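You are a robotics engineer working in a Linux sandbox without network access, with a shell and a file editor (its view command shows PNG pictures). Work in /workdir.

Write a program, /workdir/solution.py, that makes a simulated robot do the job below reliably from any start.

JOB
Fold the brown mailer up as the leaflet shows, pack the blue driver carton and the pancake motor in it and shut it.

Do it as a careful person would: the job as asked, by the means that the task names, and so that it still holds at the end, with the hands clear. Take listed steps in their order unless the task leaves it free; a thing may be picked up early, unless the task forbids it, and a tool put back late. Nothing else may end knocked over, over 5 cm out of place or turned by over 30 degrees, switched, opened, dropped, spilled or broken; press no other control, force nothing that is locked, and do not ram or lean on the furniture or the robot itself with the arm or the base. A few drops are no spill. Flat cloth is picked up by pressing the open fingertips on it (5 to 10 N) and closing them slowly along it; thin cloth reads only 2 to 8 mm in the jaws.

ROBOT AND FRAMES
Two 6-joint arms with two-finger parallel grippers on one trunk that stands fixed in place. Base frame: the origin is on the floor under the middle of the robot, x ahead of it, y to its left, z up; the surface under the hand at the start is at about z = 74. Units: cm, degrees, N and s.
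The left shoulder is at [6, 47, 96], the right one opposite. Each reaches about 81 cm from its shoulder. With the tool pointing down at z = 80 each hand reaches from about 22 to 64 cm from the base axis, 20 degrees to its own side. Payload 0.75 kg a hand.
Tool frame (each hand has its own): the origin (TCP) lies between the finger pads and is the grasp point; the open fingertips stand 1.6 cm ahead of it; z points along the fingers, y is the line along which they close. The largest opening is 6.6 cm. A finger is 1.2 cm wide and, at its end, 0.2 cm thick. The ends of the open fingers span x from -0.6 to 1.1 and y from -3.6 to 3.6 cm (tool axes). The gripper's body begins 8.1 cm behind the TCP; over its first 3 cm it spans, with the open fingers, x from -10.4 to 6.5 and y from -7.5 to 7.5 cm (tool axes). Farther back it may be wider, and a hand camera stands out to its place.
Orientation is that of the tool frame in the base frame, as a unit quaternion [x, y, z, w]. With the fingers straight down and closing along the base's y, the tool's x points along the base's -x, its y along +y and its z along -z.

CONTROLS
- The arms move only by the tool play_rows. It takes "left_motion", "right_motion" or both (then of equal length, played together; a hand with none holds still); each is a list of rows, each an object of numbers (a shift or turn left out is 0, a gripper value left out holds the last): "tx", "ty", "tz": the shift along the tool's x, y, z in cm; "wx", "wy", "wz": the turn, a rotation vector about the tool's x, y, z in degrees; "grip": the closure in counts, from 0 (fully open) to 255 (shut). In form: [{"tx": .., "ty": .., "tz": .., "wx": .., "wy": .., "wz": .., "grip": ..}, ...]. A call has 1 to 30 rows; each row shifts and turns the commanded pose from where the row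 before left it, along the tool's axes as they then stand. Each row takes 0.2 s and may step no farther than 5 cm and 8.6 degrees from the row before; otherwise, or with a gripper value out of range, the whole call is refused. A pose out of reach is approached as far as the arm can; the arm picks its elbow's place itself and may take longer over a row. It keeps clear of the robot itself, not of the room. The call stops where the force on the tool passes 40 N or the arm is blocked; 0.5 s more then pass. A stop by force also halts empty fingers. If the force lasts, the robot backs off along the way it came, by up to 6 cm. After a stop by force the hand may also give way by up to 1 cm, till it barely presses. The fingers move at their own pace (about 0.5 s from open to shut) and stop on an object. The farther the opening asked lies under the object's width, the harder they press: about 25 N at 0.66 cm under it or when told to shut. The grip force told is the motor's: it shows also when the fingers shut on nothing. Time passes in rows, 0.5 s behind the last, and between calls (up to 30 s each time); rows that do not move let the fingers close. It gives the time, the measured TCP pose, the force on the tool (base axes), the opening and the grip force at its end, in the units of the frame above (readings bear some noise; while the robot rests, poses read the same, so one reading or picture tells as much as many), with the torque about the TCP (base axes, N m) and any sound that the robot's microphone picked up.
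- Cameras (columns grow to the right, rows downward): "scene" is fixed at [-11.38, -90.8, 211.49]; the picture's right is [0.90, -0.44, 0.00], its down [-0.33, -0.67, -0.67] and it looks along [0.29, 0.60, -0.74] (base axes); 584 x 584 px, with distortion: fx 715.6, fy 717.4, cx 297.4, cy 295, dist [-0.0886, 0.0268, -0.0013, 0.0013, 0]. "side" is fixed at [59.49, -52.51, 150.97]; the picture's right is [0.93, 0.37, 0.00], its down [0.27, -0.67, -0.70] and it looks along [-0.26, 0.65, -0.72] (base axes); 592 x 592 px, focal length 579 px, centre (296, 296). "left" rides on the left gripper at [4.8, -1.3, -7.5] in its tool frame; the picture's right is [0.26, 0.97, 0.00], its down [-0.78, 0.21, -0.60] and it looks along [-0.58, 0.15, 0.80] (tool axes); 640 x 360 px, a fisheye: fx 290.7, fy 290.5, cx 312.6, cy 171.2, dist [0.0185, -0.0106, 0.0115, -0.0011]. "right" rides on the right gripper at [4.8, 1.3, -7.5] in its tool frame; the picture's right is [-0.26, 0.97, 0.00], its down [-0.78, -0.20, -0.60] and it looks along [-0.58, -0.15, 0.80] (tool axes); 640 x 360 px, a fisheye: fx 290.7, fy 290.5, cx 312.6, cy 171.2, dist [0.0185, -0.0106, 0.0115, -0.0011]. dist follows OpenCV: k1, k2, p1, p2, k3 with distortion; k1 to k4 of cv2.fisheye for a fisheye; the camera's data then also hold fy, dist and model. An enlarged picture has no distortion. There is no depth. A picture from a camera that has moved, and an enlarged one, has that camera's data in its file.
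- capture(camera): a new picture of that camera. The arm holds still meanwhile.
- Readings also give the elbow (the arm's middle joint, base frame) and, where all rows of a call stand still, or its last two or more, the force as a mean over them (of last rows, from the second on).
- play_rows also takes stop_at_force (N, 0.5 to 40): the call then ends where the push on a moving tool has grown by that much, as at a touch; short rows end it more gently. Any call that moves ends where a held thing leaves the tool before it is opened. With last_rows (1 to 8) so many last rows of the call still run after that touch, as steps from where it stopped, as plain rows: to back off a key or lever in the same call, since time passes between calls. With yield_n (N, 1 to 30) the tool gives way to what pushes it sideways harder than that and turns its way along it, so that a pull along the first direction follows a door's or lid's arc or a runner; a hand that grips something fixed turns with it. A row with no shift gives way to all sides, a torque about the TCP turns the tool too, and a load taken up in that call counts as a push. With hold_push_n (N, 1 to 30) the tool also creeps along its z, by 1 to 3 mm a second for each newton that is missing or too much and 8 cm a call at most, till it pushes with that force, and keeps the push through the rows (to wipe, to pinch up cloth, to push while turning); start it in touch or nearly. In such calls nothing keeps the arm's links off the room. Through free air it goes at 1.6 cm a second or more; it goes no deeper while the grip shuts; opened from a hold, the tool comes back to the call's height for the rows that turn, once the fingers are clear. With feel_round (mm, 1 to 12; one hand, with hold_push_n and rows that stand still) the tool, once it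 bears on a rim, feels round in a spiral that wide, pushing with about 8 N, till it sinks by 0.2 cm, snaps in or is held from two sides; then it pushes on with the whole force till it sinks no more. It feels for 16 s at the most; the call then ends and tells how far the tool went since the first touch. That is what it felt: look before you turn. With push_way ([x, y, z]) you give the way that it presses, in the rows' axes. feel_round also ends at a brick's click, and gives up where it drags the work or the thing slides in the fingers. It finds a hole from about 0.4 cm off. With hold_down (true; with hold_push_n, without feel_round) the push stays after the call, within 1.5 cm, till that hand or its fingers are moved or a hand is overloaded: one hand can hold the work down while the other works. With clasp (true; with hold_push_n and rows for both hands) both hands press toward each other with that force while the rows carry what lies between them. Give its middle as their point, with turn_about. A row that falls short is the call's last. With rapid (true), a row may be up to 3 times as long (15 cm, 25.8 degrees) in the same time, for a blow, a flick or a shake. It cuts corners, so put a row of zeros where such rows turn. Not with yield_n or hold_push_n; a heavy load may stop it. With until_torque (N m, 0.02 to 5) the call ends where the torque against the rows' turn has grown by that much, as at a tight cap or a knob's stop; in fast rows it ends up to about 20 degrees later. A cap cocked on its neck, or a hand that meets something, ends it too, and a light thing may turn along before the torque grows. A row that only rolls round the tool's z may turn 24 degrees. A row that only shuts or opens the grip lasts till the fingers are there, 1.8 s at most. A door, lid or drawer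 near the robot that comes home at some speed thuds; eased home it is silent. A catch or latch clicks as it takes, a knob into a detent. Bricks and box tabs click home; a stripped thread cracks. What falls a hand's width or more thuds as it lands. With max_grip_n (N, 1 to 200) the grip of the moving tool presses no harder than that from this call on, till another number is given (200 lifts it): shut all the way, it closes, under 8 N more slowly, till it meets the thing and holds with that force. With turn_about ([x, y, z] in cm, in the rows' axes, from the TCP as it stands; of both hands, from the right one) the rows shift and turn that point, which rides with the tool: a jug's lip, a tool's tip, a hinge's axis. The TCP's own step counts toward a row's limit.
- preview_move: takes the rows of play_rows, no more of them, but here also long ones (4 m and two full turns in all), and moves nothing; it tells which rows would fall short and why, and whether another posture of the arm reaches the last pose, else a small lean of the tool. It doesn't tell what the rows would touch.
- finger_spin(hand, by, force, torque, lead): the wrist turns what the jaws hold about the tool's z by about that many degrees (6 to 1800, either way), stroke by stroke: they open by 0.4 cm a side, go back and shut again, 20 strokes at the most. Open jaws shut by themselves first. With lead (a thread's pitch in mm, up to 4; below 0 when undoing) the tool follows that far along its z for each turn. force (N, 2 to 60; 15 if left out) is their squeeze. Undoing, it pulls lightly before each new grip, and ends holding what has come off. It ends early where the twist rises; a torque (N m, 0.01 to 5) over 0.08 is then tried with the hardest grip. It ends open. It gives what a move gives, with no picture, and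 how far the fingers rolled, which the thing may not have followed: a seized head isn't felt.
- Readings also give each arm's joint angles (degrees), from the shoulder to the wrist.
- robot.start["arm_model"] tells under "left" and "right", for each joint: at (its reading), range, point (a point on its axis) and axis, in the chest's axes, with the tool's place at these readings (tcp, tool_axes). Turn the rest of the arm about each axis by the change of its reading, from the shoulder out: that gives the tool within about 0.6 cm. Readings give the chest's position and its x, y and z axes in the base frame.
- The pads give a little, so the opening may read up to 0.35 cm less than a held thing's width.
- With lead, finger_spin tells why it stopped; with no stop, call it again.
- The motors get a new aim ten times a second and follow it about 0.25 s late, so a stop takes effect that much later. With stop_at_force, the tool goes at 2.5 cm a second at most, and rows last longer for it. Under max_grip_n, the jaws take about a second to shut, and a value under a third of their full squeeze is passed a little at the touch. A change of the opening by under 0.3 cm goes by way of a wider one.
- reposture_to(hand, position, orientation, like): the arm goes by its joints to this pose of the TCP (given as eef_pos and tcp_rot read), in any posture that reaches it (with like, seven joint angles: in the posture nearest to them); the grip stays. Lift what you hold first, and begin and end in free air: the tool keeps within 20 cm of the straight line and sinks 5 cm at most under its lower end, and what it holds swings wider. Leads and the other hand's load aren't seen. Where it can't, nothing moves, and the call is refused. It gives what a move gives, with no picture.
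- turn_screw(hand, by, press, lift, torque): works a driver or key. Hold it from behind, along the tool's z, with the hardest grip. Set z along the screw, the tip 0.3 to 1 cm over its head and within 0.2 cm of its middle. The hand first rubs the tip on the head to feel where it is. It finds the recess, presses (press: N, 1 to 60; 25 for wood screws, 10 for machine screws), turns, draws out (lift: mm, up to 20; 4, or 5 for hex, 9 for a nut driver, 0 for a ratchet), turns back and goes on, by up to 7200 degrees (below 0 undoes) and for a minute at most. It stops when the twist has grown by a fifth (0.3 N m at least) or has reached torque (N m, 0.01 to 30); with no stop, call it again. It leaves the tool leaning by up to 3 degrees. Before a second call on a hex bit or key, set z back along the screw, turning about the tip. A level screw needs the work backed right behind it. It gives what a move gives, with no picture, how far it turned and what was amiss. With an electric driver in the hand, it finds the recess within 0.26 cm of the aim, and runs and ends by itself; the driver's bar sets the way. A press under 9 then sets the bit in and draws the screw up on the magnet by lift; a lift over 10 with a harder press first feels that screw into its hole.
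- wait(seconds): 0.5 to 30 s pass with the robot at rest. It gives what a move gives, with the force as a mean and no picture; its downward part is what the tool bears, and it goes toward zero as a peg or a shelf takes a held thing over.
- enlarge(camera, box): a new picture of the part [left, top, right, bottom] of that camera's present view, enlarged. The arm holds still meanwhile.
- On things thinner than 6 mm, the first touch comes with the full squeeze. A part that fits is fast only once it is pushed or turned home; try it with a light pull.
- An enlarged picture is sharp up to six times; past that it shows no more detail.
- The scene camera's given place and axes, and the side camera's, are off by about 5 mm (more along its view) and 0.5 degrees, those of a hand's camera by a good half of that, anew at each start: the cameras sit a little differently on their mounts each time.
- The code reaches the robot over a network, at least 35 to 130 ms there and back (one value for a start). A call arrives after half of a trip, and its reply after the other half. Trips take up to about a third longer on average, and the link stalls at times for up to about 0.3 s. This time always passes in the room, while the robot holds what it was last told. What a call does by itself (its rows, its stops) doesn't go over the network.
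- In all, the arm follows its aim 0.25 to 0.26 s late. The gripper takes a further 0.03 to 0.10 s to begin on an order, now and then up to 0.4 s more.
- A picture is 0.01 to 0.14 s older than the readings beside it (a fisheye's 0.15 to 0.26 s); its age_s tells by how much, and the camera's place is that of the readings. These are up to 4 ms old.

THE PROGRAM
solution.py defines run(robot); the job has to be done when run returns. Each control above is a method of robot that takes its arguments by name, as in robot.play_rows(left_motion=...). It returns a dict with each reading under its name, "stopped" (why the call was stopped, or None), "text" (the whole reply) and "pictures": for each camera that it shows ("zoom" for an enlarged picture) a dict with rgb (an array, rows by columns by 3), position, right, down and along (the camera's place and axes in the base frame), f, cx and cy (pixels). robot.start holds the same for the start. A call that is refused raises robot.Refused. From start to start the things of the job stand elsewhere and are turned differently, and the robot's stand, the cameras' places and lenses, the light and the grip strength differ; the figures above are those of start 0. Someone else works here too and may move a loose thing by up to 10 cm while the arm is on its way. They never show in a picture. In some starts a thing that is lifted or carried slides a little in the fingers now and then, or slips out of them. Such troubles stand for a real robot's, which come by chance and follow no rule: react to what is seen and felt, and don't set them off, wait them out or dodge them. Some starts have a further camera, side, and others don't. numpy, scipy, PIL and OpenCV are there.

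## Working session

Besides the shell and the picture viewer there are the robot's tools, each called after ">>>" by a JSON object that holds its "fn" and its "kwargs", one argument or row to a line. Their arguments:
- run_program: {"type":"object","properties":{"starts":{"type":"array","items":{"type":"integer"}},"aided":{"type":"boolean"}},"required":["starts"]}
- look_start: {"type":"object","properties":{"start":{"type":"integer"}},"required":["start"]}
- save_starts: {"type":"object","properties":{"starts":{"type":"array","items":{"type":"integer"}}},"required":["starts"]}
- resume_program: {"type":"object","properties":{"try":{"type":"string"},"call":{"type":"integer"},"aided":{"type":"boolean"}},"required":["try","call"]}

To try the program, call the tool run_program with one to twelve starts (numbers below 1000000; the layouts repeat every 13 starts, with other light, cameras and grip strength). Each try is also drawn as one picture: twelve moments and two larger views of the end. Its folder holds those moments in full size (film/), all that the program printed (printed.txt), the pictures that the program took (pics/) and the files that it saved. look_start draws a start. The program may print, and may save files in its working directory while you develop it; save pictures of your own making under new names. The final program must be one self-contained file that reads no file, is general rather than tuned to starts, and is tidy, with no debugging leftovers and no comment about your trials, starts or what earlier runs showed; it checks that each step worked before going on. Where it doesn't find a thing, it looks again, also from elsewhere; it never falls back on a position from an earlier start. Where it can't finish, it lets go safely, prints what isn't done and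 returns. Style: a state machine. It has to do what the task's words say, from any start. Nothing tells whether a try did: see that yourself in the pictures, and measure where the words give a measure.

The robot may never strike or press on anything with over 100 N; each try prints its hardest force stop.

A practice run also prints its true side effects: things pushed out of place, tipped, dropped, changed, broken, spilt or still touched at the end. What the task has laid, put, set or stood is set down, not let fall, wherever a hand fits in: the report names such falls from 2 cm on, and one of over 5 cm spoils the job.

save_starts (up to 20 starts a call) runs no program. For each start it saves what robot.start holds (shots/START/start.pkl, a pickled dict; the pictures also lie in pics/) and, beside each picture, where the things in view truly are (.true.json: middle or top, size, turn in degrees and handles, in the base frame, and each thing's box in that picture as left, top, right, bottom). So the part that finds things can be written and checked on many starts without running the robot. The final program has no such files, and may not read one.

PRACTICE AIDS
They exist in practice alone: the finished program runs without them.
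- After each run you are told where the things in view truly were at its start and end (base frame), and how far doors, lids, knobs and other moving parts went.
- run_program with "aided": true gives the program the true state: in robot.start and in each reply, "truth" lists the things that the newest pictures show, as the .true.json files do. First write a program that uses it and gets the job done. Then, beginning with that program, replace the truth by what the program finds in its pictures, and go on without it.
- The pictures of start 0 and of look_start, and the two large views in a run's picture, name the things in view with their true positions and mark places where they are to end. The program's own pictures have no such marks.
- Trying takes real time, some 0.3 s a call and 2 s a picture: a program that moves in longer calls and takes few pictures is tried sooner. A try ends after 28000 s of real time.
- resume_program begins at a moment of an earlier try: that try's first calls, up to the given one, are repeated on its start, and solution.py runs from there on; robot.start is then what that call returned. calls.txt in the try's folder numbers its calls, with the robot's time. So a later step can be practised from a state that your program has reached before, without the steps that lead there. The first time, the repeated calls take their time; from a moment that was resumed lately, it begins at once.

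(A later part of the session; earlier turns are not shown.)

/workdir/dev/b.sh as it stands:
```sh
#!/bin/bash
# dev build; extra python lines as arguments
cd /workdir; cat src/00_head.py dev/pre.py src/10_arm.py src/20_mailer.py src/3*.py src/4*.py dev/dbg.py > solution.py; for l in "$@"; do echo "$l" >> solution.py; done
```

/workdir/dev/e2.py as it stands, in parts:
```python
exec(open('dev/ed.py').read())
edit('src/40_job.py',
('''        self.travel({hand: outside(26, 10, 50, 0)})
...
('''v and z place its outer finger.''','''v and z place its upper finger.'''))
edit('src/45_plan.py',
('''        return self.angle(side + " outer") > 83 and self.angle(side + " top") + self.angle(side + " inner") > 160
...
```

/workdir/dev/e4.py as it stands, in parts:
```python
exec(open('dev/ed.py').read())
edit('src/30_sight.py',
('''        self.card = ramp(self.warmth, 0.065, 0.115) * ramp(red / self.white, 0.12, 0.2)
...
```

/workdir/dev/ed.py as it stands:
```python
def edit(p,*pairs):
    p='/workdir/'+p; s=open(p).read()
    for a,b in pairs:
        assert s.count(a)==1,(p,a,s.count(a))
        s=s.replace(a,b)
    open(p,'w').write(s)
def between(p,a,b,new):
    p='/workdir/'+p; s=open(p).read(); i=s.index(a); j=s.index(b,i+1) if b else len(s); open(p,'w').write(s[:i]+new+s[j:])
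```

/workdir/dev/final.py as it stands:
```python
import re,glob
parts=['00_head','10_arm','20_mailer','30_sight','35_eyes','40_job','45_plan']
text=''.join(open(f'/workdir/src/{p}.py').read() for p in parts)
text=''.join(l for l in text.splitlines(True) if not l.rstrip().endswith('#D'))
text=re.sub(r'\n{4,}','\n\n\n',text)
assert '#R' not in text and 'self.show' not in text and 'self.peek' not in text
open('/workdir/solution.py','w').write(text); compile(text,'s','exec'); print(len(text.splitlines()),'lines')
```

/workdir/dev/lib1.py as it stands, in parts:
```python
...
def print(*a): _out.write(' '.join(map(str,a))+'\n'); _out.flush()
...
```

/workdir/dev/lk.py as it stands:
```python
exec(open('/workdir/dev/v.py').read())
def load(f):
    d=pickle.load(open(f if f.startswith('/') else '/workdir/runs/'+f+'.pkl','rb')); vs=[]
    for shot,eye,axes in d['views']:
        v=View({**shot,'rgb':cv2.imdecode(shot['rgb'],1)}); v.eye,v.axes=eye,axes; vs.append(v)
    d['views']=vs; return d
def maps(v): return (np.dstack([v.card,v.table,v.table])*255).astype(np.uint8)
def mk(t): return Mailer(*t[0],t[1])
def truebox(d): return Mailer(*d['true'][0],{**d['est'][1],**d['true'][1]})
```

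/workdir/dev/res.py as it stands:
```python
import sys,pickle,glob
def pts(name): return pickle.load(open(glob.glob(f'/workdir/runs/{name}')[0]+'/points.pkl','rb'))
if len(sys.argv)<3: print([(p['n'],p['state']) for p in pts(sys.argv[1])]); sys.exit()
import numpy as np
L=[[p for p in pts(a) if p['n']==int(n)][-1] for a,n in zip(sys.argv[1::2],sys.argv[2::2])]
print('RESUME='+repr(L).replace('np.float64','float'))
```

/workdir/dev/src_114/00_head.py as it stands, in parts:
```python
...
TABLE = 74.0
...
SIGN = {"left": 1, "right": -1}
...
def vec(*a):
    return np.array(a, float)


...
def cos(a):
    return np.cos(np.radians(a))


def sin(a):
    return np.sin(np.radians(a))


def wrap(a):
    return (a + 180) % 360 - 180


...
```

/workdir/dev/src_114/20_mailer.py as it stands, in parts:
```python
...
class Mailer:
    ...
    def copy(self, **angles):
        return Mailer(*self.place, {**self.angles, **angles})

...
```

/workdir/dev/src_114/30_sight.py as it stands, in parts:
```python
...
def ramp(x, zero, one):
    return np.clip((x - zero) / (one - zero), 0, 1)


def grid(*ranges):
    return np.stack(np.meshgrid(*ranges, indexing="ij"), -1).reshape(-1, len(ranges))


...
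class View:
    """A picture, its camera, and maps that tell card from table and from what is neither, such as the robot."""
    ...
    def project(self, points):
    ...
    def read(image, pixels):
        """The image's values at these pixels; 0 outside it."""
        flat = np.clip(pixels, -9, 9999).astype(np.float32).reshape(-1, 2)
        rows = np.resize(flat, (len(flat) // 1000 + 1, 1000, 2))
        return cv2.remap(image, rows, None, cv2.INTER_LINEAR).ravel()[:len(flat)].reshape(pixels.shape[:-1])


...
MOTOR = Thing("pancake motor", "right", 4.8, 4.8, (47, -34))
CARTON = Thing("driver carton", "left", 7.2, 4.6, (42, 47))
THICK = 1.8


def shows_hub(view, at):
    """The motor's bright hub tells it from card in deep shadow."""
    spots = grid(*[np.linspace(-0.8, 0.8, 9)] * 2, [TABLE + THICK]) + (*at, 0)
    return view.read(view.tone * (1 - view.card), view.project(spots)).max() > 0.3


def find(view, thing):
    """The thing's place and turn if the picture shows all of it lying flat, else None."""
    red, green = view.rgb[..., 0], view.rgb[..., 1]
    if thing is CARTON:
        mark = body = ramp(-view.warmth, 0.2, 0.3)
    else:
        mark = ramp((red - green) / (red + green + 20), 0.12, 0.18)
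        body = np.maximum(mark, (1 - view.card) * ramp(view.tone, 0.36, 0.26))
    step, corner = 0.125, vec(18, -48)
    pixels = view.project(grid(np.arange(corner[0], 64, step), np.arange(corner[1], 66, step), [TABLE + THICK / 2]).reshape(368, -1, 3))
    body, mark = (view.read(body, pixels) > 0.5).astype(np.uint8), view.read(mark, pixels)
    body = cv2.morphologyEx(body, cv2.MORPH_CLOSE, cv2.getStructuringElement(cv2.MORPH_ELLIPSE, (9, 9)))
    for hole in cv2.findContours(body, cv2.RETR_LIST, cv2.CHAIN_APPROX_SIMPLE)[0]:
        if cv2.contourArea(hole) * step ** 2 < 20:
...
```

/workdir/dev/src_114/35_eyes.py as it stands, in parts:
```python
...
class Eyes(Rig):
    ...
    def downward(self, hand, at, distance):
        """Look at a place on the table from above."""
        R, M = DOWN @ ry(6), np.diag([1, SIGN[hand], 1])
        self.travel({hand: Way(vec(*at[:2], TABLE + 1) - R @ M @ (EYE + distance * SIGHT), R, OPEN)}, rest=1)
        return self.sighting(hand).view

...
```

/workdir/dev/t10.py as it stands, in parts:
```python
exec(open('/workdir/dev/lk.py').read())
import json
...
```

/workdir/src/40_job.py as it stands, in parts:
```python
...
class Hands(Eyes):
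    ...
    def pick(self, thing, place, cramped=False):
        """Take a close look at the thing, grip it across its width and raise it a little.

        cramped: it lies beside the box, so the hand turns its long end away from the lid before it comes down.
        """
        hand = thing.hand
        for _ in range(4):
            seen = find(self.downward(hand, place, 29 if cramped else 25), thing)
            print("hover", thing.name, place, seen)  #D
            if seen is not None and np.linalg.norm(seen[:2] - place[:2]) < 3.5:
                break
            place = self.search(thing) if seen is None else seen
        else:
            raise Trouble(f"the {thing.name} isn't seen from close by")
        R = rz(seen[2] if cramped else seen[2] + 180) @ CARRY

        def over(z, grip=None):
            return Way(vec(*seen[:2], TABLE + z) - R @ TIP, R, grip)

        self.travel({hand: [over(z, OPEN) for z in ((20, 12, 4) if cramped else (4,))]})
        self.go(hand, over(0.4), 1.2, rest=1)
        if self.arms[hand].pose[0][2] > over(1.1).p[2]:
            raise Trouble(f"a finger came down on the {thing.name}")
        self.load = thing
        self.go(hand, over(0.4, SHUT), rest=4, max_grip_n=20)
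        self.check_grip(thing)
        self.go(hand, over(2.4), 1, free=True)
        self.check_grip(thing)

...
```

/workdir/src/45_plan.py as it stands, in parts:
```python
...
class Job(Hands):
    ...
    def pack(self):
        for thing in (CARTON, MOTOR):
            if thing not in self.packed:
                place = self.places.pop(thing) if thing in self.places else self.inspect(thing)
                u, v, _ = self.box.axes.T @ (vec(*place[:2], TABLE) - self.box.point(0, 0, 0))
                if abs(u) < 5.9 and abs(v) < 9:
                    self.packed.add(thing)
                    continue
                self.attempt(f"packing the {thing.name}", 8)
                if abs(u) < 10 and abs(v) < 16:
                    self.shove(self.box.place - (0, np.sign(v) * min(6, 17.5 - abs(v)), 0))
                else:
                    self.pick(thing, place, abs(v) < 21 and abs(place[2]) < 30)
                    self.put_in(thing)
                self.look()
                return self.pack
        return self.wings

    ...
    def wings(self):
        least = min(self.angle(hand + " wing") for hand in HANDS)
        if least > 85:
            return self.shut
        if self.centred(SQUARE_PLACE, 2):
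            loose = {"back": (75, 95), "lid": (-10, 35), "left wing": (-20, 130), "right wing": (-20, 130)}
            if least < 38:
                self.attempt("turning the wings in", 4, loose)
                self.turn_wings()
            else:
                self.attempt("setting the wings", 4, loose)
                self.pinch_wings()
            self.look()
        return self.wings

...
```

```bash
cd /workdir && cat dev/v.py | head -12; python3 - <<'EOF'
exec(open('/workdir/dev/ed.py').read())
edit('src/30_sight.py',('''        mark = body = ramp(-view.warmth, 0.2, 0.3)
''','''        mark, body = ramp(-view.warmth, 0.2, 0.3), ramp(-view.warmth, 0.1, 0.2)
'''))
EOF
cat > dev/t11.py <<'EOF'
exec(open('/workdir/dev/lk.py').read())
import json,glob,multiprocessing as mp
src=open('/workdir/dev/src_114/30_sight.py').read(); exec(src[src.index('def find('):].replace('def find(','def find0('))
def vw(p):
    s=json.load(open(p+'.json')); s['rgb']=cv2.imread(p+'.png')[...,::-1].copy(); return View(s)
def one(f):
    cv2.setNumThreads(1); v=vw(f[:-4]); return f,find0(v,CARTON),find(v,CARTON)
F=[f for r in('101','103','104','105','114','118') for c in('left','zoom') for f in glob.glob(f'/workdir/runs/{r}_*/pics/*_{c}.png')]
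R=mp.Pool(os.cpu_count()).map(one,F,20)
pickle.dump(R,open('/tmp/R.pkl','wb'))
for c in('left','zoom'):
    S=[r for r in R if c in r[0]]
    both=np.array([[*(a-b)[:2],wrap(2*(a-b)[2])/2] for f,a,b in S if a is not None and b is not None])
    print(c,len(S),'both',len(both),'old only',sum(a is not None and b is None for f,a,b in S),'new only',sum(a is None and b is not None for f,a,b in S),np.percentile(abs(both),[50,99,100],axis=0).round(2).tolist())
EOF
sed -i '2s/import json/import os,json/' dev/t11.py; nproc; time python3 dev/t11.py
```

```text
import pickle,json,time,glob,sys
for f in ('00_head','10_arm','20_mailer','30_sight','35_eyes'): exec(compile(open(f'/workdir/src/{f}.py').read(),f,'exec'))
from PIL import Image
np.set_printoptions(precision=2,suppress=True,linewidth=200)
def overlay(view,box,S=1,reach=.45,im=None):
    im=cv2.resize(view.shot['rgb'],None,fx=S,fy=S,interpolation=cv2.INTER_CUBIC) if im is None else im
    e=Shape(box).edges(view.eye); o,c,k,_=match(view,e,reach)
    a,b=view.project(e.point-.3*e.along),view.project(e.point+.3*e.along)
    for i in range(len(a)):
        col=(255,0,0) if c[i]<.25 and k[i]>.5 else (255,0,255) if c[i]<.25 else (0,255,0) if e.free[i] else (0,200,255)
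        if max(abs(a[i]).max(),abs(b[i]).max())<3000: cv2.line(im,*[tuple((((q+.5)*S-.5)*16).astype(int)) for q in (a[i],b[i])],col,1,cv2.LINE_AA,4)
    return im
2
left 1843 both 539 old only 3 new only 31 [[0.01, 0.01, 0.25], [0.08, 0.08, 3.89], [0.6, 1.14, 22.38]]
zoom 1680 both 377 old only 0 new only 34 [[0.01, 0.01, 0.26], [0.54, 0.95, 89.72], [0.61, 1.73, 90.0]]
real	2m0.852s
user	2m38.217s
sys	0m54.546s
```

View /workdir/runs/120_start77/pics/456_zoom.png

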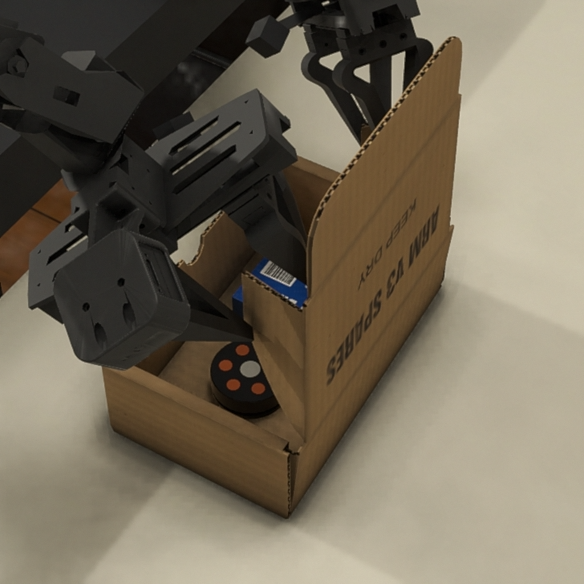

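```bash
cd /workdir && cat > dev/t12.py <<'EOF'
exec(open('/workdir/dev/lk.py').read())
def vw(p):
    s=json.load(open(p+'.json')); s['rgb']=cv2.imread(p+'.png')[...,::-1].copy(); return View(s)
R=pickle.load(open('/tmp/R.pkl','rb')); ims=[]
for f,a,b in R:
    if (a is None)!=(b is None):
        v=vw(f[:-4]); p=b if a is None else a; x,y=v.project(vec(*p[:2],75)); h=40 if 'left' in f else 50
        im=cv2.resize(cv2.getRectSubPix(v.shot['rgb'],(2*h,2*h),(float(x),float(y))),(80,80))
        if b is None: cv2.rectangle(im,(0,0),(79,79),(255,0,0),3); print(f)
        ims.append(im)
ims+=[ims[0]*0]*(-len(ims)%14)
cv2.imwrite('/workdir/pics/a.png',np.vstack([np.hstack(ims[i:i+14]) for i in range(0,len(ims),14)])[...,::-1])
EOF
python3 dev/t12.py; python3 - <<'EOF'
exec(open('/workdir/dev/ed.py').read())
edit('src/40_job.py',('''        for _ in range(4):
            seen = find(self.downward(hand, place, 29 if cramped else 25), thing)
''','''        for nearer, aside in ((0, 0), (0, 4), (4, 0), (-2, 7)):
            seen = find(self.downward(hand, place + (-nearer, aside * SIGN[hand], 0), 29 if cramped else 25), thing)
'''))
EOF
dev/b.sh PEEK=False "UNTIL='turning the wings'" "SLIPS={'driver carton':[(13.5,9),(11.3,9),(8.5,9)], 'pancake motor':[(13,9),(11.3,9),(8.5,9)]}" "$(python3 dev/res.py 114_start77 286)"
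```

```text
/workdir/runs/103_start44/pics/007_left.png
/workdir/runs/104_start57/pics/007_left.png
/workdir/runs/105_start57/pics/007_left.png
```

View /workdir/pics/a.png

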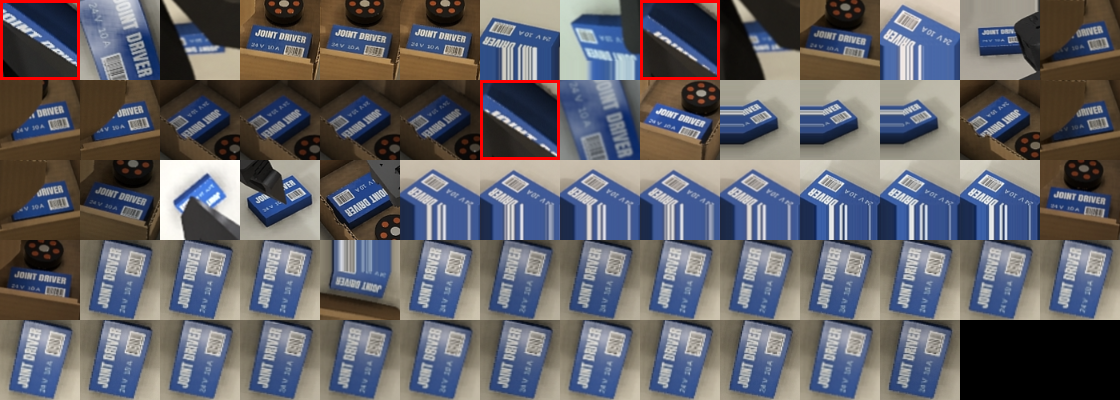

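>>> {"fn": "resume_program", "kwargs": {
  "try": "114_start77",
  "call": 286
}}

```text
start 77: the program ran to its end; ended at 1364 s after 386 calls; force stops 0; side effects: spare driver was dropped, not set down; spare motor was dropped, not set down; blue driver carton was let fall 7 cm into its place; pancake motor was let fall 8 cm into its place; picture: runs/121_start77/film.png
truly, at the start (base frame, cm): brown mailer middle [34.0, 8.1, 74.1], turned -111.0 degrees; blue driver carton middle [34.6, 42.7, 74.9], turned -46.0 degrees; brown mailer inside top [34.4, 8.0, 74.3], turned -111.0 degrees; pancake motor middle [32.8, -19.6, 74.9], turned -107.0 degrees; brown mailer right outer wall middle [29.5, -4.0, 74.1], turned to -0.0 degrees (shut 90.0, open 0.0); brown mailer right wall top middle [28.2, -7.3, 74.1], turned to 0.0 degrees (shut 90.0, open 0.0); brown mailer right front ear middle [21.4, -0.1, 74.1], turned to -0.0 degrees (shut 90.0, open 0.0); brown mailer right inner wall middle [27.0, -10.5, 74.1], turned to 0.0 degrees (shut 90.0, open 0.0); brown mailer right back ear middle [38.1, -6.3, 74.1], turned to 0.0 degrees (shut 90.0, open 0.0); brown mailer front wall middle [25.6, 11.3, 74.1], turned to 0.0 degrees (shut 90.0, open 0.0); brown mailer back wall middle [42.5, 4.9, 74.1], turned to -0.0 degrees (shut 90.0, open 0.0); brown mailer right lid wing middle [47.0, -8.5, 74.1], turned to 0.0 degrees (shut 90.0, open 0.0); brown mailer left inner wall middle [41.0, 26.8, 74.1], turned to 0.0 degrees (shut 90.0, open 0.0); brown mailer lid middle [50.8, 1.8, 74.1], turned to -0.0 degrees (shut 90.0, open 0.0); brown mailer left outer wall middle [38.6, 20.3, 74.1], turned to -0.0 degrees (shut 90.0, open 0.0); brown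 mailer left front ear middle [30.0, 22.6, 74.1], turned to -0.0 degrees (shut 90.0, open 0.0)
truly, at the end (base frame, cm): brown mailer middle [36.3, -2.2, 74.1], turned -89.0 degrees; blue driver carton middle [35.6, 1.7, 75.2], turned -178.0 degrees; brown mailer inside top [36.7, -2.2, 74.3], turned -89.0 degrees; pancake motor middle [36.1, -15.0, 74.9], turned -173.0 degrees; brown mailer left lid wing middle [42.6, 8.9, 86.2], turned to 0.8 degrees (shut 90.0, open 0.0); brown mailer left wall top middle [36.1, 7.3, 80.4], turned to 92.5 degrees (shut 90.0, open 0.0); brown mailer tuck flap middle [42.9, -2.1, 94.7], turned to 0.5 degrees (shut 90.0, open 0.0); brown mailer left front ear middle [32.6, 7.2, 77.4], turned to 89.5 degrees (shut 90.0, open 0.0); brown mailer left outer wall middle [36.1, 7.6, 77.3], turned to 89.5 degrees (shut 90.0, open 0.0); brown mailer left inner wall middle [36.1, 6.9, 77.3], turned to 86.8 degrees (shut 90.0, open 0.0); brown mailer left back ear middle [39.7, 7.3, 77.4], turned to 89.5 degrees (shut 90.0, open 0.0); brown mailer lid middle [42.8, -2.1, 86.2], turned to 3.8 degrees (shut 90.0, open 0.0); brown mailer right lid wing middle [42.9, -13.2, 86.2], turned to 1.3 degrees (shut 90.0, open 0.0); brown mailer right wall top middle [36.4, -11.8, 80.4], turned to 91.9 degrees (shut 90.0, open 0.0); brown mailer front wall middle [30.1, -2.3, 77.3], turned to 85.2 degrees (shut 90.0, open 0.0); brown mailer right front ear middle [32.9, -11.8, 77.4], turned to 89.5 degrees (shut 90.0, open 0.0)
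truly, parts that move: brown mailer right outer wall turns from 90 (shut) to 0 (open) degrees: -0 at the start, -0 to 89.5 on the way, 89.5 at the end; brown mailer right wall top turns from 90 (shut) to 0 (open) degrees: 0 at the start, 0 to 92.7 on the way, 91.9 at the end; brown mailer right front ear turns from 90 (shut) to 0 (open) degrees: -0 at the start, -0 to 89.5 on the way, 89.5 at the end; brown mailer right inner wall turns from 90 (shut) to 0 (open) degrees: 0 at the start, 0 to 87.5 on the way, 87.5 at the end; brown mailer right back ear turns from 90 (shut) to 0 (open) degrees: 0 at the start, 0 to 89.5 on the way, 89.5 at the end; brown mailer front wall turns from 90 (shut) to 0 (open) degrees: 0 at the start, 0 to 85.3 on the way, 85.2 at the end; brown mailer back wall turns from 90 (shut) to 0 (open) degrees: -0 at the start, -0 to 85.2 on the way, 85.2 at the end; brown mailer right lid wing turns from 90 (shut) to 0 (open) degrees: 0 at the start, 0 to 1.3 on the way, 1.3 at the end
```

```bash
cd /workdir && cat runs/121_start77/out.txt | grep -v "^gap 4\|inspect.*None" | cut -c1-110 | head -70
```

```text
[5 699s 4r] LOOK1 [36.29  0.32  1.16] d[-0.02  0.02 -0.03] err fit 658/720/0 F=85 B=85
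--- packing the driver carton 1
hover driver carton [ 34.8   43.15 -46.08] [ 35.    42.94 -45.  ]
pack: test drop
--- getting over mishaps 1
[19 731s 26r] LOOK2 [36.3   0.32  1.16] d[0.01 0.   0.  ] err fit 646/712/0 
--- packing the driver carton 2
[38 767s 50r] LOOK5 [36.34 -3.94  1.11] d[ 0.04 -0.01 -0.05] err fit 650/716/0 
--- packing the driver carton 3
hover driver carton [35.56 13.62  0.  ] [35.69 13.88  0.  ]
pack: test drop
--- getting over mishaps 2
[64 814s 83r] LOOK8 [36.34 -3.95  1.13] d[-0.   -0.01  0.02] err fit 640/713/0 
--- packing the driver carton 4
[83 850s 108r] LOOK11 [36.45 -6.67  1.37] d[ 0.12 -0.04  0.23] err fit 644/720/0 
astray ['left'] [array([-0.02,  0.16, -1.42])]
astray ['left'] [array([0.  , 0.3 , 1.09])]
astray ['left'] [array([-0.04,  0.24,  0.63])]
astray ['left'] [array([ 0.01, -0.04, -0.63])]
--- packing the driver carton 5
hover driver carton [38.79 13.14 15.71] [39.02 13.36 15.26]
pack: test drop
--- getting over mishaps 3
[112 902s 146r] LOOK14 [36.46 -6.68  1.36] d[ 0.   -0.   -0.01] err fit 622/697/0 
astray ['left'] [array([-0.02,  0.14, -1.52])]
inspect driver carton [36.25 -2.75  2.2 ]
astray ['left'] [array([-0.  ,  0.25,  1.11])]
astray ['left'] [array([0.01, 0.33, 0.6 ])]
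--- packing the pancake motor 1
hover pancake motor [ 46.98 -34.24   0.  ] [ 47.06 -34.12   0.  ]
STOP 126 stopped in row 23 (right hand): the held thing left the tool; the commanded pose is now the measured 
pack: the pancake motor has slipped out
--- getting over mishaps 4
[131 936s 171r] LOOK16 [36.44 -6.66  1.33] d[-0.02  0.02 -0.02] err fit 631/704/0 
--- packing the pancake motor 2
hover pancake motor [ 41.06 -35.12   0.  ] [ 41.31 -35.25   0.  ]
pack: test drop
--- getting over mishaps 5
[154 978s 206r] LOOK19 [36.44 -6.67  1.34] d[ 0.   -0.01  0.01] err fit 608/683/0 
--- packing the pancake motor 3
[171 1010s 229r] LOOK22 [36.55 -2.06  0.95] d[ 0.1  -0.03 -0.39] err fit 630/696/0 
--- packing the pancake motor 4
hover pancake motor [ 36.59 -19.72   0.  ] [ 36.75 -19.81   0.  ]
pack: test drop
--- getting over mishaps 6
[195 1053s 257r] LOOK25 [36.56 -2.04  0.9 ] d[ 0.01  0.02 -0.06] err fit 608/679/0 
astray ['right'] [array([-0.01, -0.28, -1.13])]
astray ['right'] [array([-0.04, -0.33, -1.17])]
pack: the pancake motor isn't to be seen
--- getting over mishaps 7
[223 1098s 292r] LOOK28 [36.55 -2.05  0.9 ] d[-0.   -0.01  0.  ] err fit 613/681/0 
astray ['right'] [array([ 0.06, -0.27, -1.09])]
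astray ['right'] [array([-0.06, -0.36, -1.01])]
pack: the pancake motor isn't to be seen
--- getting over mishaps 8
[251 1144s 326r] LOOK31 [36.54 -2.04  0.88] d[-0.01  0.01 -0.02] err fit 615/684/0 
astray ['right'] [array([ 0.01, -0.32, -1.01])]
astray ['right'] [array([-0.  , -0.35, -1.05])]
pack: the pancake motor isn't to be seen
--- getting over mishaps 9
[279 1189s 360r] LOOK34 [36.54 -2.04  0.91] d[-0.   -0.    0.02] err fit 612/681/0 
astray ['right'] [array([-0.05, -0.3 , -1.02])]
astray ['right'] [array([-0.14, -0.35, -0.95])]
pack: the pancake motor isn't to be seen
--- getting over mishaps 10
[307 1234s 392r] LOOK37 [36.56 -2.03  0.89] d[ 0.02  0.01 -0.02] err fit 610/679/0 
astray ['right'] [array([-0.06, -0.23, -0.96])]
astray ['right'] [array([-0.11, -0.29, -0.93])]
pack: the pancake motor isn't to be seen
--- getting over mishaps 11
```

```bash
cd /workdir && python3 -c "
import cv2,numpy as np,glob
F=sorted(glob.glob('runs/121_start77/pics/*.png'))[-9:]
print([f.split('/')[-1] for f in F])
ims=[]
for n in F:
    im=cv2.imread(n); im=cv2.resize(im,(480,270)) if 'zoom' not in n else cv2.resize(im,(270,270))
    c=np.zeros((270,480,3),np.uint8); c[:im.shape[0],:im.shape[1]]=im[:270]; ims.append(c)
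cv2.imwrite('pics/a.png',np.vstack([np.hstack(ims[i:i+3]) for i in (0,3,6)]))
"
```

```text
['712_right.png', '716_right.png', '718_zoom.png', '720_right.png', '722_right.png', '724_right.png', '728_right.png', '731_right.png', '732_zoom.png']
```

View /workdir/pics/a.png

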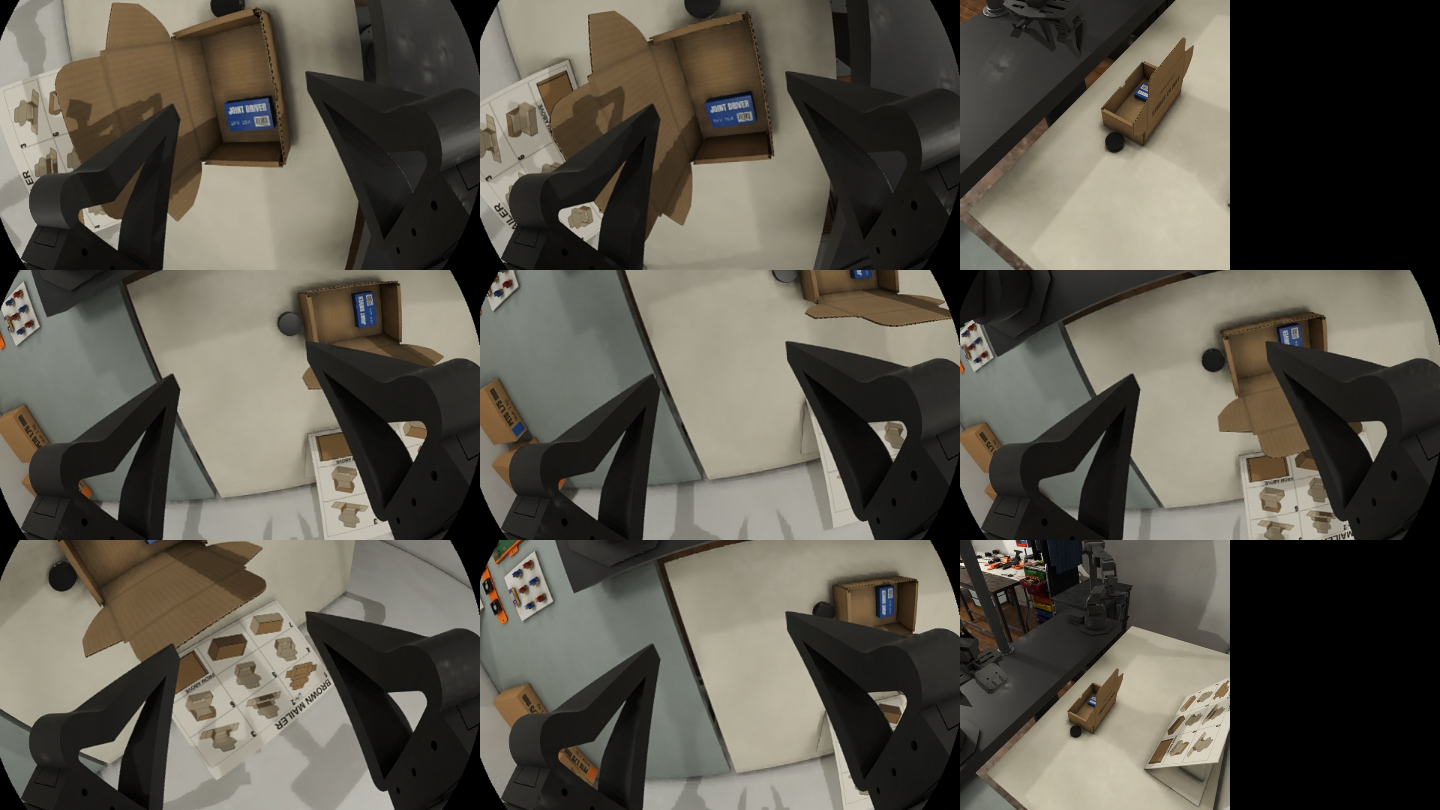

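```bash
cd /workdir && python3 - <<'EOF'
exec(open('/workdir/dev/ed.py').read())
edit('src/30_sight.py',('''        if -0.5 < excess.min() and excess.max() < 0.6 + smear and colour > 0.01 and body[int(row), int(column)] \\
                and cv2.contourArea(contour) * step ** 2 > 0.65 * thing.width * thing.length and (thing is CARTON or shows_hub(view, at)):
''','''        if excess.min() < -0.5 or excess.max() > 0.6 + smear or not body[int(row), int(column)] \\
                or cv2.contourArea(contour) * step ** 2 < 0.65 * thing.width * thing.length:
            continue
        if colour > 0.01 and (thing is CARTON or shows_hub(view, at)) or thing is MOTOR and shows_disc(view, at, contour):
'''),('''def find(view, thing):''','''def shows_disc(view, at, contour):
    """Upside down, the motor is just a dark disc with the table round it."""
    ring = np.array([(*at + 3.6 * vec(cos(a), sin(a)), TABLE) for a in range(0, 360, 15)])
    roundness = cv2.contourArea(contour) / (np.pi * cv2.minEnclosingCircle(contour)[1] ** 2)
    return roundness > 0.78 and view.read(view.table, view.project(ring)).mean() > 0.5


def find(view, thing):'''))
EOF
sed -i "s/CARTON/MOTOR/g; s/'left'/'right'/g; s/'118')/'118','121')/" dev/t11.py dev/t12.py; time python3 dev/t11.py; python3 dev/t12.py
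```

```text
right 1934 both 366 old only 0 new only 8 [[0.0, 0.0, 0.0], [0.0, 0.0, 0.0], [0.0, 0.0, 0.0]]
zoom 1717 both 580 old only 0 new only 0 [[0.0, 0.0, 0.0], [0.0, 0.0, 0.0], [0.0, 0.0, 0.0]]
real	1m45.346s
user	2m25.996s
sys	0m48.993s
```

View /workdir/pics/a.png

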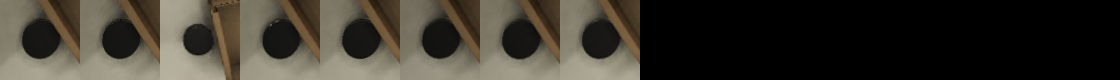

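```bash
cd /workdir && python3 - <<'EOF'
exec(open('/workdir/dev/ed.py').read())
edit('src/30_sight.py',('''    """Upside down, the motor is just a dark disc with the table round it."""
    ring = np.array([(*at + 3.6 * vec(cos(a), sin(a)), TABLE) for a in range(0, 360, 15)])
    roundness = cv2.contourArea(contour) / (np.pi * cv2.minEnclosingCircle(contour)[1] ** 2)
    return roundness > 0.78 and view.read(view.table, view.project(ring)).mean() > 0.5
''','''    """Upside down, the motor is just a black disc."""
    roundness = cv2.contourArea(contour) / (np.pi * cv2.minEnclosingCircle(contour)[1] ** 2)
    return roundness > 0.75 and view.read(view.warmth, view.project(HUB + (*at, 0))).mean() < 0.05
'''),('''    spots = grid(*[np.linspace(-0.8, 0.8, 9)] * 2, [TABLE + THICK]) + (*at, 0)
    return view.read(view.tone * (1 - view.card), view.project(spots)).max() > 0.3
''','''    return view.read(view.tone * (1 - view.card), view.project(HUB + (*at, 0))).max() > 0.3
'''),('THICK = 1.8\n','THICK = 1.8\nHUB = grid(*[np.linspace(-0.8, 0.8, 9)] * 2, [TABLE + THICK])\n'))
EOF
python3 dev/t11.py; python3 dev/t12.py;  python3 dev/res.py 121_start77
```

```text
right 1934 both 366 old only 0 new only 13 [[0.0, 0.0, 0.0], [0.0, 0.0, 0.0], [0.0, 0.0, 0.0]]
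zoom 1717 both 580 old only 0 new only 0 [[0.0, 0.0, 0.0], [0.0, 0.0, 0.0], [0.0, 0.0, 0.0]]
[(286, 'calibrate'), (291, 'pack'), (305, 'pack'), (324, 'pack'), (350, 'pack'), (369, 'pack'), (398, 'pack'), (417, 'pack'), (440, 'pack'), (457, 'pack'), (481, 'pack'), (509, 'pack'), (537, 'pack'), (565, 'pack'), (593, 'pack'), (621, 'pack'), (649, 'pack')]
```

View /workdir/pics/a.png

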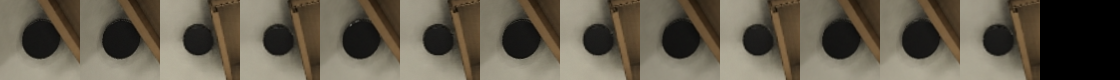

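```bash
cd /workdir && dev/b.sh PEEK=False "$(python3 dev/res.py 121_start77 481)"
```

```text
(no output)
```

>>> {"fn": "resume_program", "kwargs": {
  "try": "121_start77",
  "call": 481
}}

```text
start 77: the program ran to its end; ended at 1313 s after 108 calls; force stops 0; side effects: spare driver was dropped, not set down; blue driver carton was let fall 6 cm into its place; picture: runs/122_start77/film.png
truly, at the start (base frame, cm): brown mailer middle [34.0, 8.1, 74.1], turned -111.0 degrees; blue driver carton middle [34.6, 42.7, 74.9], turned -46.0 degrees; brown mailer inside top [34.4, 8.0, 74.3], turned -111.0 degrees; pancake motor middle [32.8, -19.6, 74.9], turned -107.0 degrees; brown mailer right outer wall middle [29.5, -4.0, 74.1], turned to -0.0 degrees (shut 90.0, open 0.0); brown mailer right wall top middle [28.2, -7.3, 74.1], turned to 0.0 degrees (shut 90.0, open 0.0); brown mailer right front ear middle [21.4, -0.1, 74.1], turned to -0.0 degrees (shut 90.0, open 0.0); brown mailer right inner wall middle [27.0, -10.5, 74.1], turned to 0.0 degrees (shut 90.0, open 0.0); brown mailer right back ear middle [38.1, -6.3, 74.1], turned to 0.0 degrees (shut 90.0, open 0.0); brown mailer front wall middle [25.6, 11.3, 74.1], turned to 0.0 degrees (shut 90.0, open 0.0); brown mailer back wall middle [42.5, 4.9, 74.1], turned to -0.0 degrees (shut 90.0, open 0.0); brown mailer right lid wing middle [47.0, -8.5, 74.1], turned to 0.0 degrees (shut 90.0, open 0.0); brown mailer left inner wall middle [41.0, 26.8, 74.1], turned to 0.0 degrees (shut 90.0, open 0.0); brown mailer lid middle [50.8, 1.8, 74.1], turned to -0.0 degrees (shut 90.0, open 0.0); brown mailer left outer wall middle [38.6, 20.3, 74.1], turned to -0.0 degrees (shut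 90.0, open 0.0); brown mailer left front ear middle [30.0, 22.6, 74.1], turned to -0.0 degrees (shut 90.0, open 0.0)
truly, at the end (base frame, cm): brown mailer middle [32.2, 2.7, 74.1], turned -93.0 degrees; blue driver carton middle [32.1, 10.3, 76.6], turned 178.0 degrees; pancake motor middle [31.8, -0.8, 75.2], turned -112.0 degrees; brown mailer left wall top middle [32.7, 12.2, 80.4], turned to 91.8 degrees (shut 90.0, open 0.0); brown mailer right wall top middle [31.8, -6.8, 80.4], turned to 91.3 degrees (shut 90.0, open 0.0); brown mailer left front ear middle [29.2, 12.4, 77.4], turned to 89.5 degrees (shut 90.0, open 0.0); brown mailer right front ear middle [28.2, -6.6, 77.4], turned to 89.5 degrees (shut 90.0, open 0.0); brown mailer left lid wing middle [32.7, 11.4, 77.9], turned to 90.7 degrees (shut 90.0, open 0.0); brown mailer right lid wing middle [31.9, -5.8, 77.9], turned to 93.7 degrees (shut 90.0, open 0.0); brown mailer left outer wall middle [32.7, 12.5, 77.3], turned to 89.6 degrees (shut 90.0, open 0.0); brown mailer right outer wall middle [31.7, -7.1, 77.3], turned to 89.6 degrees (shut 90.0, open 0.0); brown mailer left inner wall middle [32.7, 11.8, 77.3], turned to 87.5 degrees (shut 90.0, open 0.0); brown mailer right inner wall middle [31.8, -6.4, 77.3], turned to 88.0 degrees (shut 90.0, open 0.0); brown mailer lid middle [32.3, 2.7, 80.2], turned to 91.1 degrees (shut 90.0, open 0.0); brown mailer front wall middle [26.1, 3.0, 77.3], turned to 85.1 degrees (shut 90.0, open 0.0); brown mailer tuck flap middle [26.6, 3.0, 77.2], turned to 88.4 degrees (shut 90.0, open 0.0)
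truly, parts that move: brown mailer right outer wall turns from 90 (shut) to 0 (open) degrees: -0 at the start, -0 to 90.4 on the way, 89.6 at the end; brown mailer right wall top turns from 90 (shut) to 0 (open) degrees: 0 at the start, 0 to 92.7 on the way, 91.3 at the end; brown mailer right front ear turns from 90 (shut) to 0 (open) degrees: -0 at the start, -0 to 90.1 on the way, 89.5 at the end; brown mailer right inner wall turns from 90 (shut) to 0 (open) degrees: 0 at the start, 0 to 88 on the way, 88 at the end; brown mailer right back ear turns from 90 (shut) to 0 (open) degrees: 0 at the start, 0 to 90.1 on the way, 89.5 at the end; brown mailer front wall turns from 90 (shut) to 0 (open) degrees: 0 at the start, 0 to 85.3 on the way, 85.1 at the end; brown mailer back wall turns from 90 (shut) to 0 (open) degrees: -0 at the start, -0 to 91.2 on the way, 91.2 at the end; brown mailer right lid wing turns from 90 (shut) to 0 (open) degrees: 0 at the start, 0 to 160.5 on the way, 93.7 at the end
```

```bash
cd /workdir && cat runs/122_start77/out.txt | grep -v "^gap 4" | cut -c1-130 | head -50
```

```text
astray ['right'] [array([-8.17, -4.11,  0.36])]
astray ['right'] [array([-0.5 , -0.14, -0.27])]
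poor fit [285.15 626.29  18.64]
[7 1060s 7r] LOOK1 [36.38 -7.52  3.56] d[-0.18 -5.49  2.66] err fit 610/688/18 F=85 B=85
inspect pancake motor None
inspect pancake motor None
--- packing the pancake motor 5
hover pancake motor [ 34.62 -33.81   0.  ] [ 34.91 -33.91   0.  ]
[25 1095s] down 4.72 | r e=[-0.03 -0.07  0.01] F=[1 1 2]
[31 1104s 39r] LOOK4 [36.36 -7.52  3.53] d[-0.01 -0.   -0.03] err fit 633/706/17 
inspect pancake motor [ 36.75 -10.87   0.  ]
--- centring the box 1
[44 1134s 65r] LOOK6 [36.02 -0.06  0.51] d[ 0.02 -0.06  0.51] err fit 630/694/8 
--- turning the wings in 1
[49 1154s] turned  | l e=[ 0.31  0.44 -0.14] F=[ 4 -6 -3] | r e=[ 0.27 -0.46  0.03] F=[ 4  6 -3]
[54 1163s 91r] LOOK7 [36.96 -0.04  0.79] d[0.94 0.03 0.28] err fit 629/719/10 B=85 lid=6 Lw=65 Rw=64
--- setting the wings 1
[58 1184s] pinched  | l e=[ 0.36  0.42 -0.16] F=[-5  6  2] | r e=[ 0.39 -0.39 -0.06] F=[-6 -7  2]
[59 1189s] opened  | l e=[-0.01  0.04 -0.06] F=[ 8 -4 -3] | r e=[ 0.13 -0.08  0.08] F=[ 9  5 -3]
[65 1199s 118r] LOOK8 [36.92 -0.19  1.83] d[-0.04 -0.15  1.04] err fit 650/742/6 B=85 lid=6 Lw=93 Rw=94
--- centring the box 2
[73 1221s 134r] LOOK9 [33.53  2.51 -0.01] d[ 0.03  0.01 -0.01] err fit 642/731/9 
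--- creasing the tuck 1
[79 1243s] turned  | l e=[0.29 0.16 0.12] F=[-2  4  5] | r e=[-0.09  0.09  0.23] F=[ 5  2 -4]
[86 1255s 165r] LOOK10 [33.29  2.65  0.43] d[-0.24  0.14  0.44] err fit 643/730/7 F=85 B=85 lid=6 tuck=51
--- tucking the lid in 1
[90 1271s] pressed in  | l e=[-0.49  0.04 -0.73] F=[-2  0  6] | r e=[-0.08  0.14 -0.08] F=[-8 -7  3]
[91 1274s] pinched  | l e=[-0.18  0.11 -0.33] F=[  9 -10   2] | r e=[-0.09  0.18 -0.09] F=[-8 -5  3]
[92 1281s] 70  | l e=[-0.3  -0.02 -0.22] F=[-2 -2  6] | r e=[-0.13  0.13  0.06] F=[13  8 -6]
[93 1285s] righted  | l e=[ 0.54  0.34 -0.08] F=[0 3 4] | r e=[ 0.09 -0.09 -0.11] F=[-10  -7   3]
[94 1287s] 88  | l e=[ 0.22  0.47 -0.4 ] F=[ 1  0 13] | r e=[ 0.11 -0.09 -0.1 ] F=[-9 -6  3]
[100 1297s 204r] LOOK11 [32.52  2.85 -2.78] d[-0.77  0.2  -3.21] err fit 569/602/0 F=85 B=91 lid=91 tuck=91
--- pressing the lid home 1
[103 1307s] lid | l e=[-0.15  0.19  0.1 ] F=[ 0  2 24] | r e=[0.09 0.09 0.39] F=[ 1  3 -1]
[108 1312s 220r] LOOK12 [32.49  2.87 -2.83] d[-0.03  0.02 -0.05] err fit 567/598/0 F=86 B=91 lid=91 tuck=93
DONE 1312.3 220 
```

```bash
cd /workdir && python3 - <<'EOF'
exec(open('/workdir/dev/ed.py').read())
edit('src/45_plan.py',('if least < 38:','if least < 68 - 10 * self.tries["turning the wings in"]:'),
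('''                if abs(u) < 10 and abs(v) < 16:
''','''                if abs(u) < 10 and abs(v) < 16:  # no room for a finger between it and the wall
'''))
EOF
python3 dev/final.py; cp solution.py dev/final_123.py; rm -rf dev/src_123; cp -r src dev/src_123; python3 -m pyflakes solution.py 2>&1 | head; grep -n "#D\|print(\|open(" solution.py; wc -l solution.py; awk 'length>150' solution.py | wc -l
```

```text
1784 lines
python3.13: No module named pyflakes
1764:                print(f"{state.__name__}: {trouble}")
1770:        print(f"Gave up {reason}. Not done: {', '.join(folding + packing + ['shutting the lid'])}.")
1774:            print(f"The hands may not be clear: {trouble}")
1784:        print("The mailer is folded, packed and shut.")
1784 solution.py
0
```

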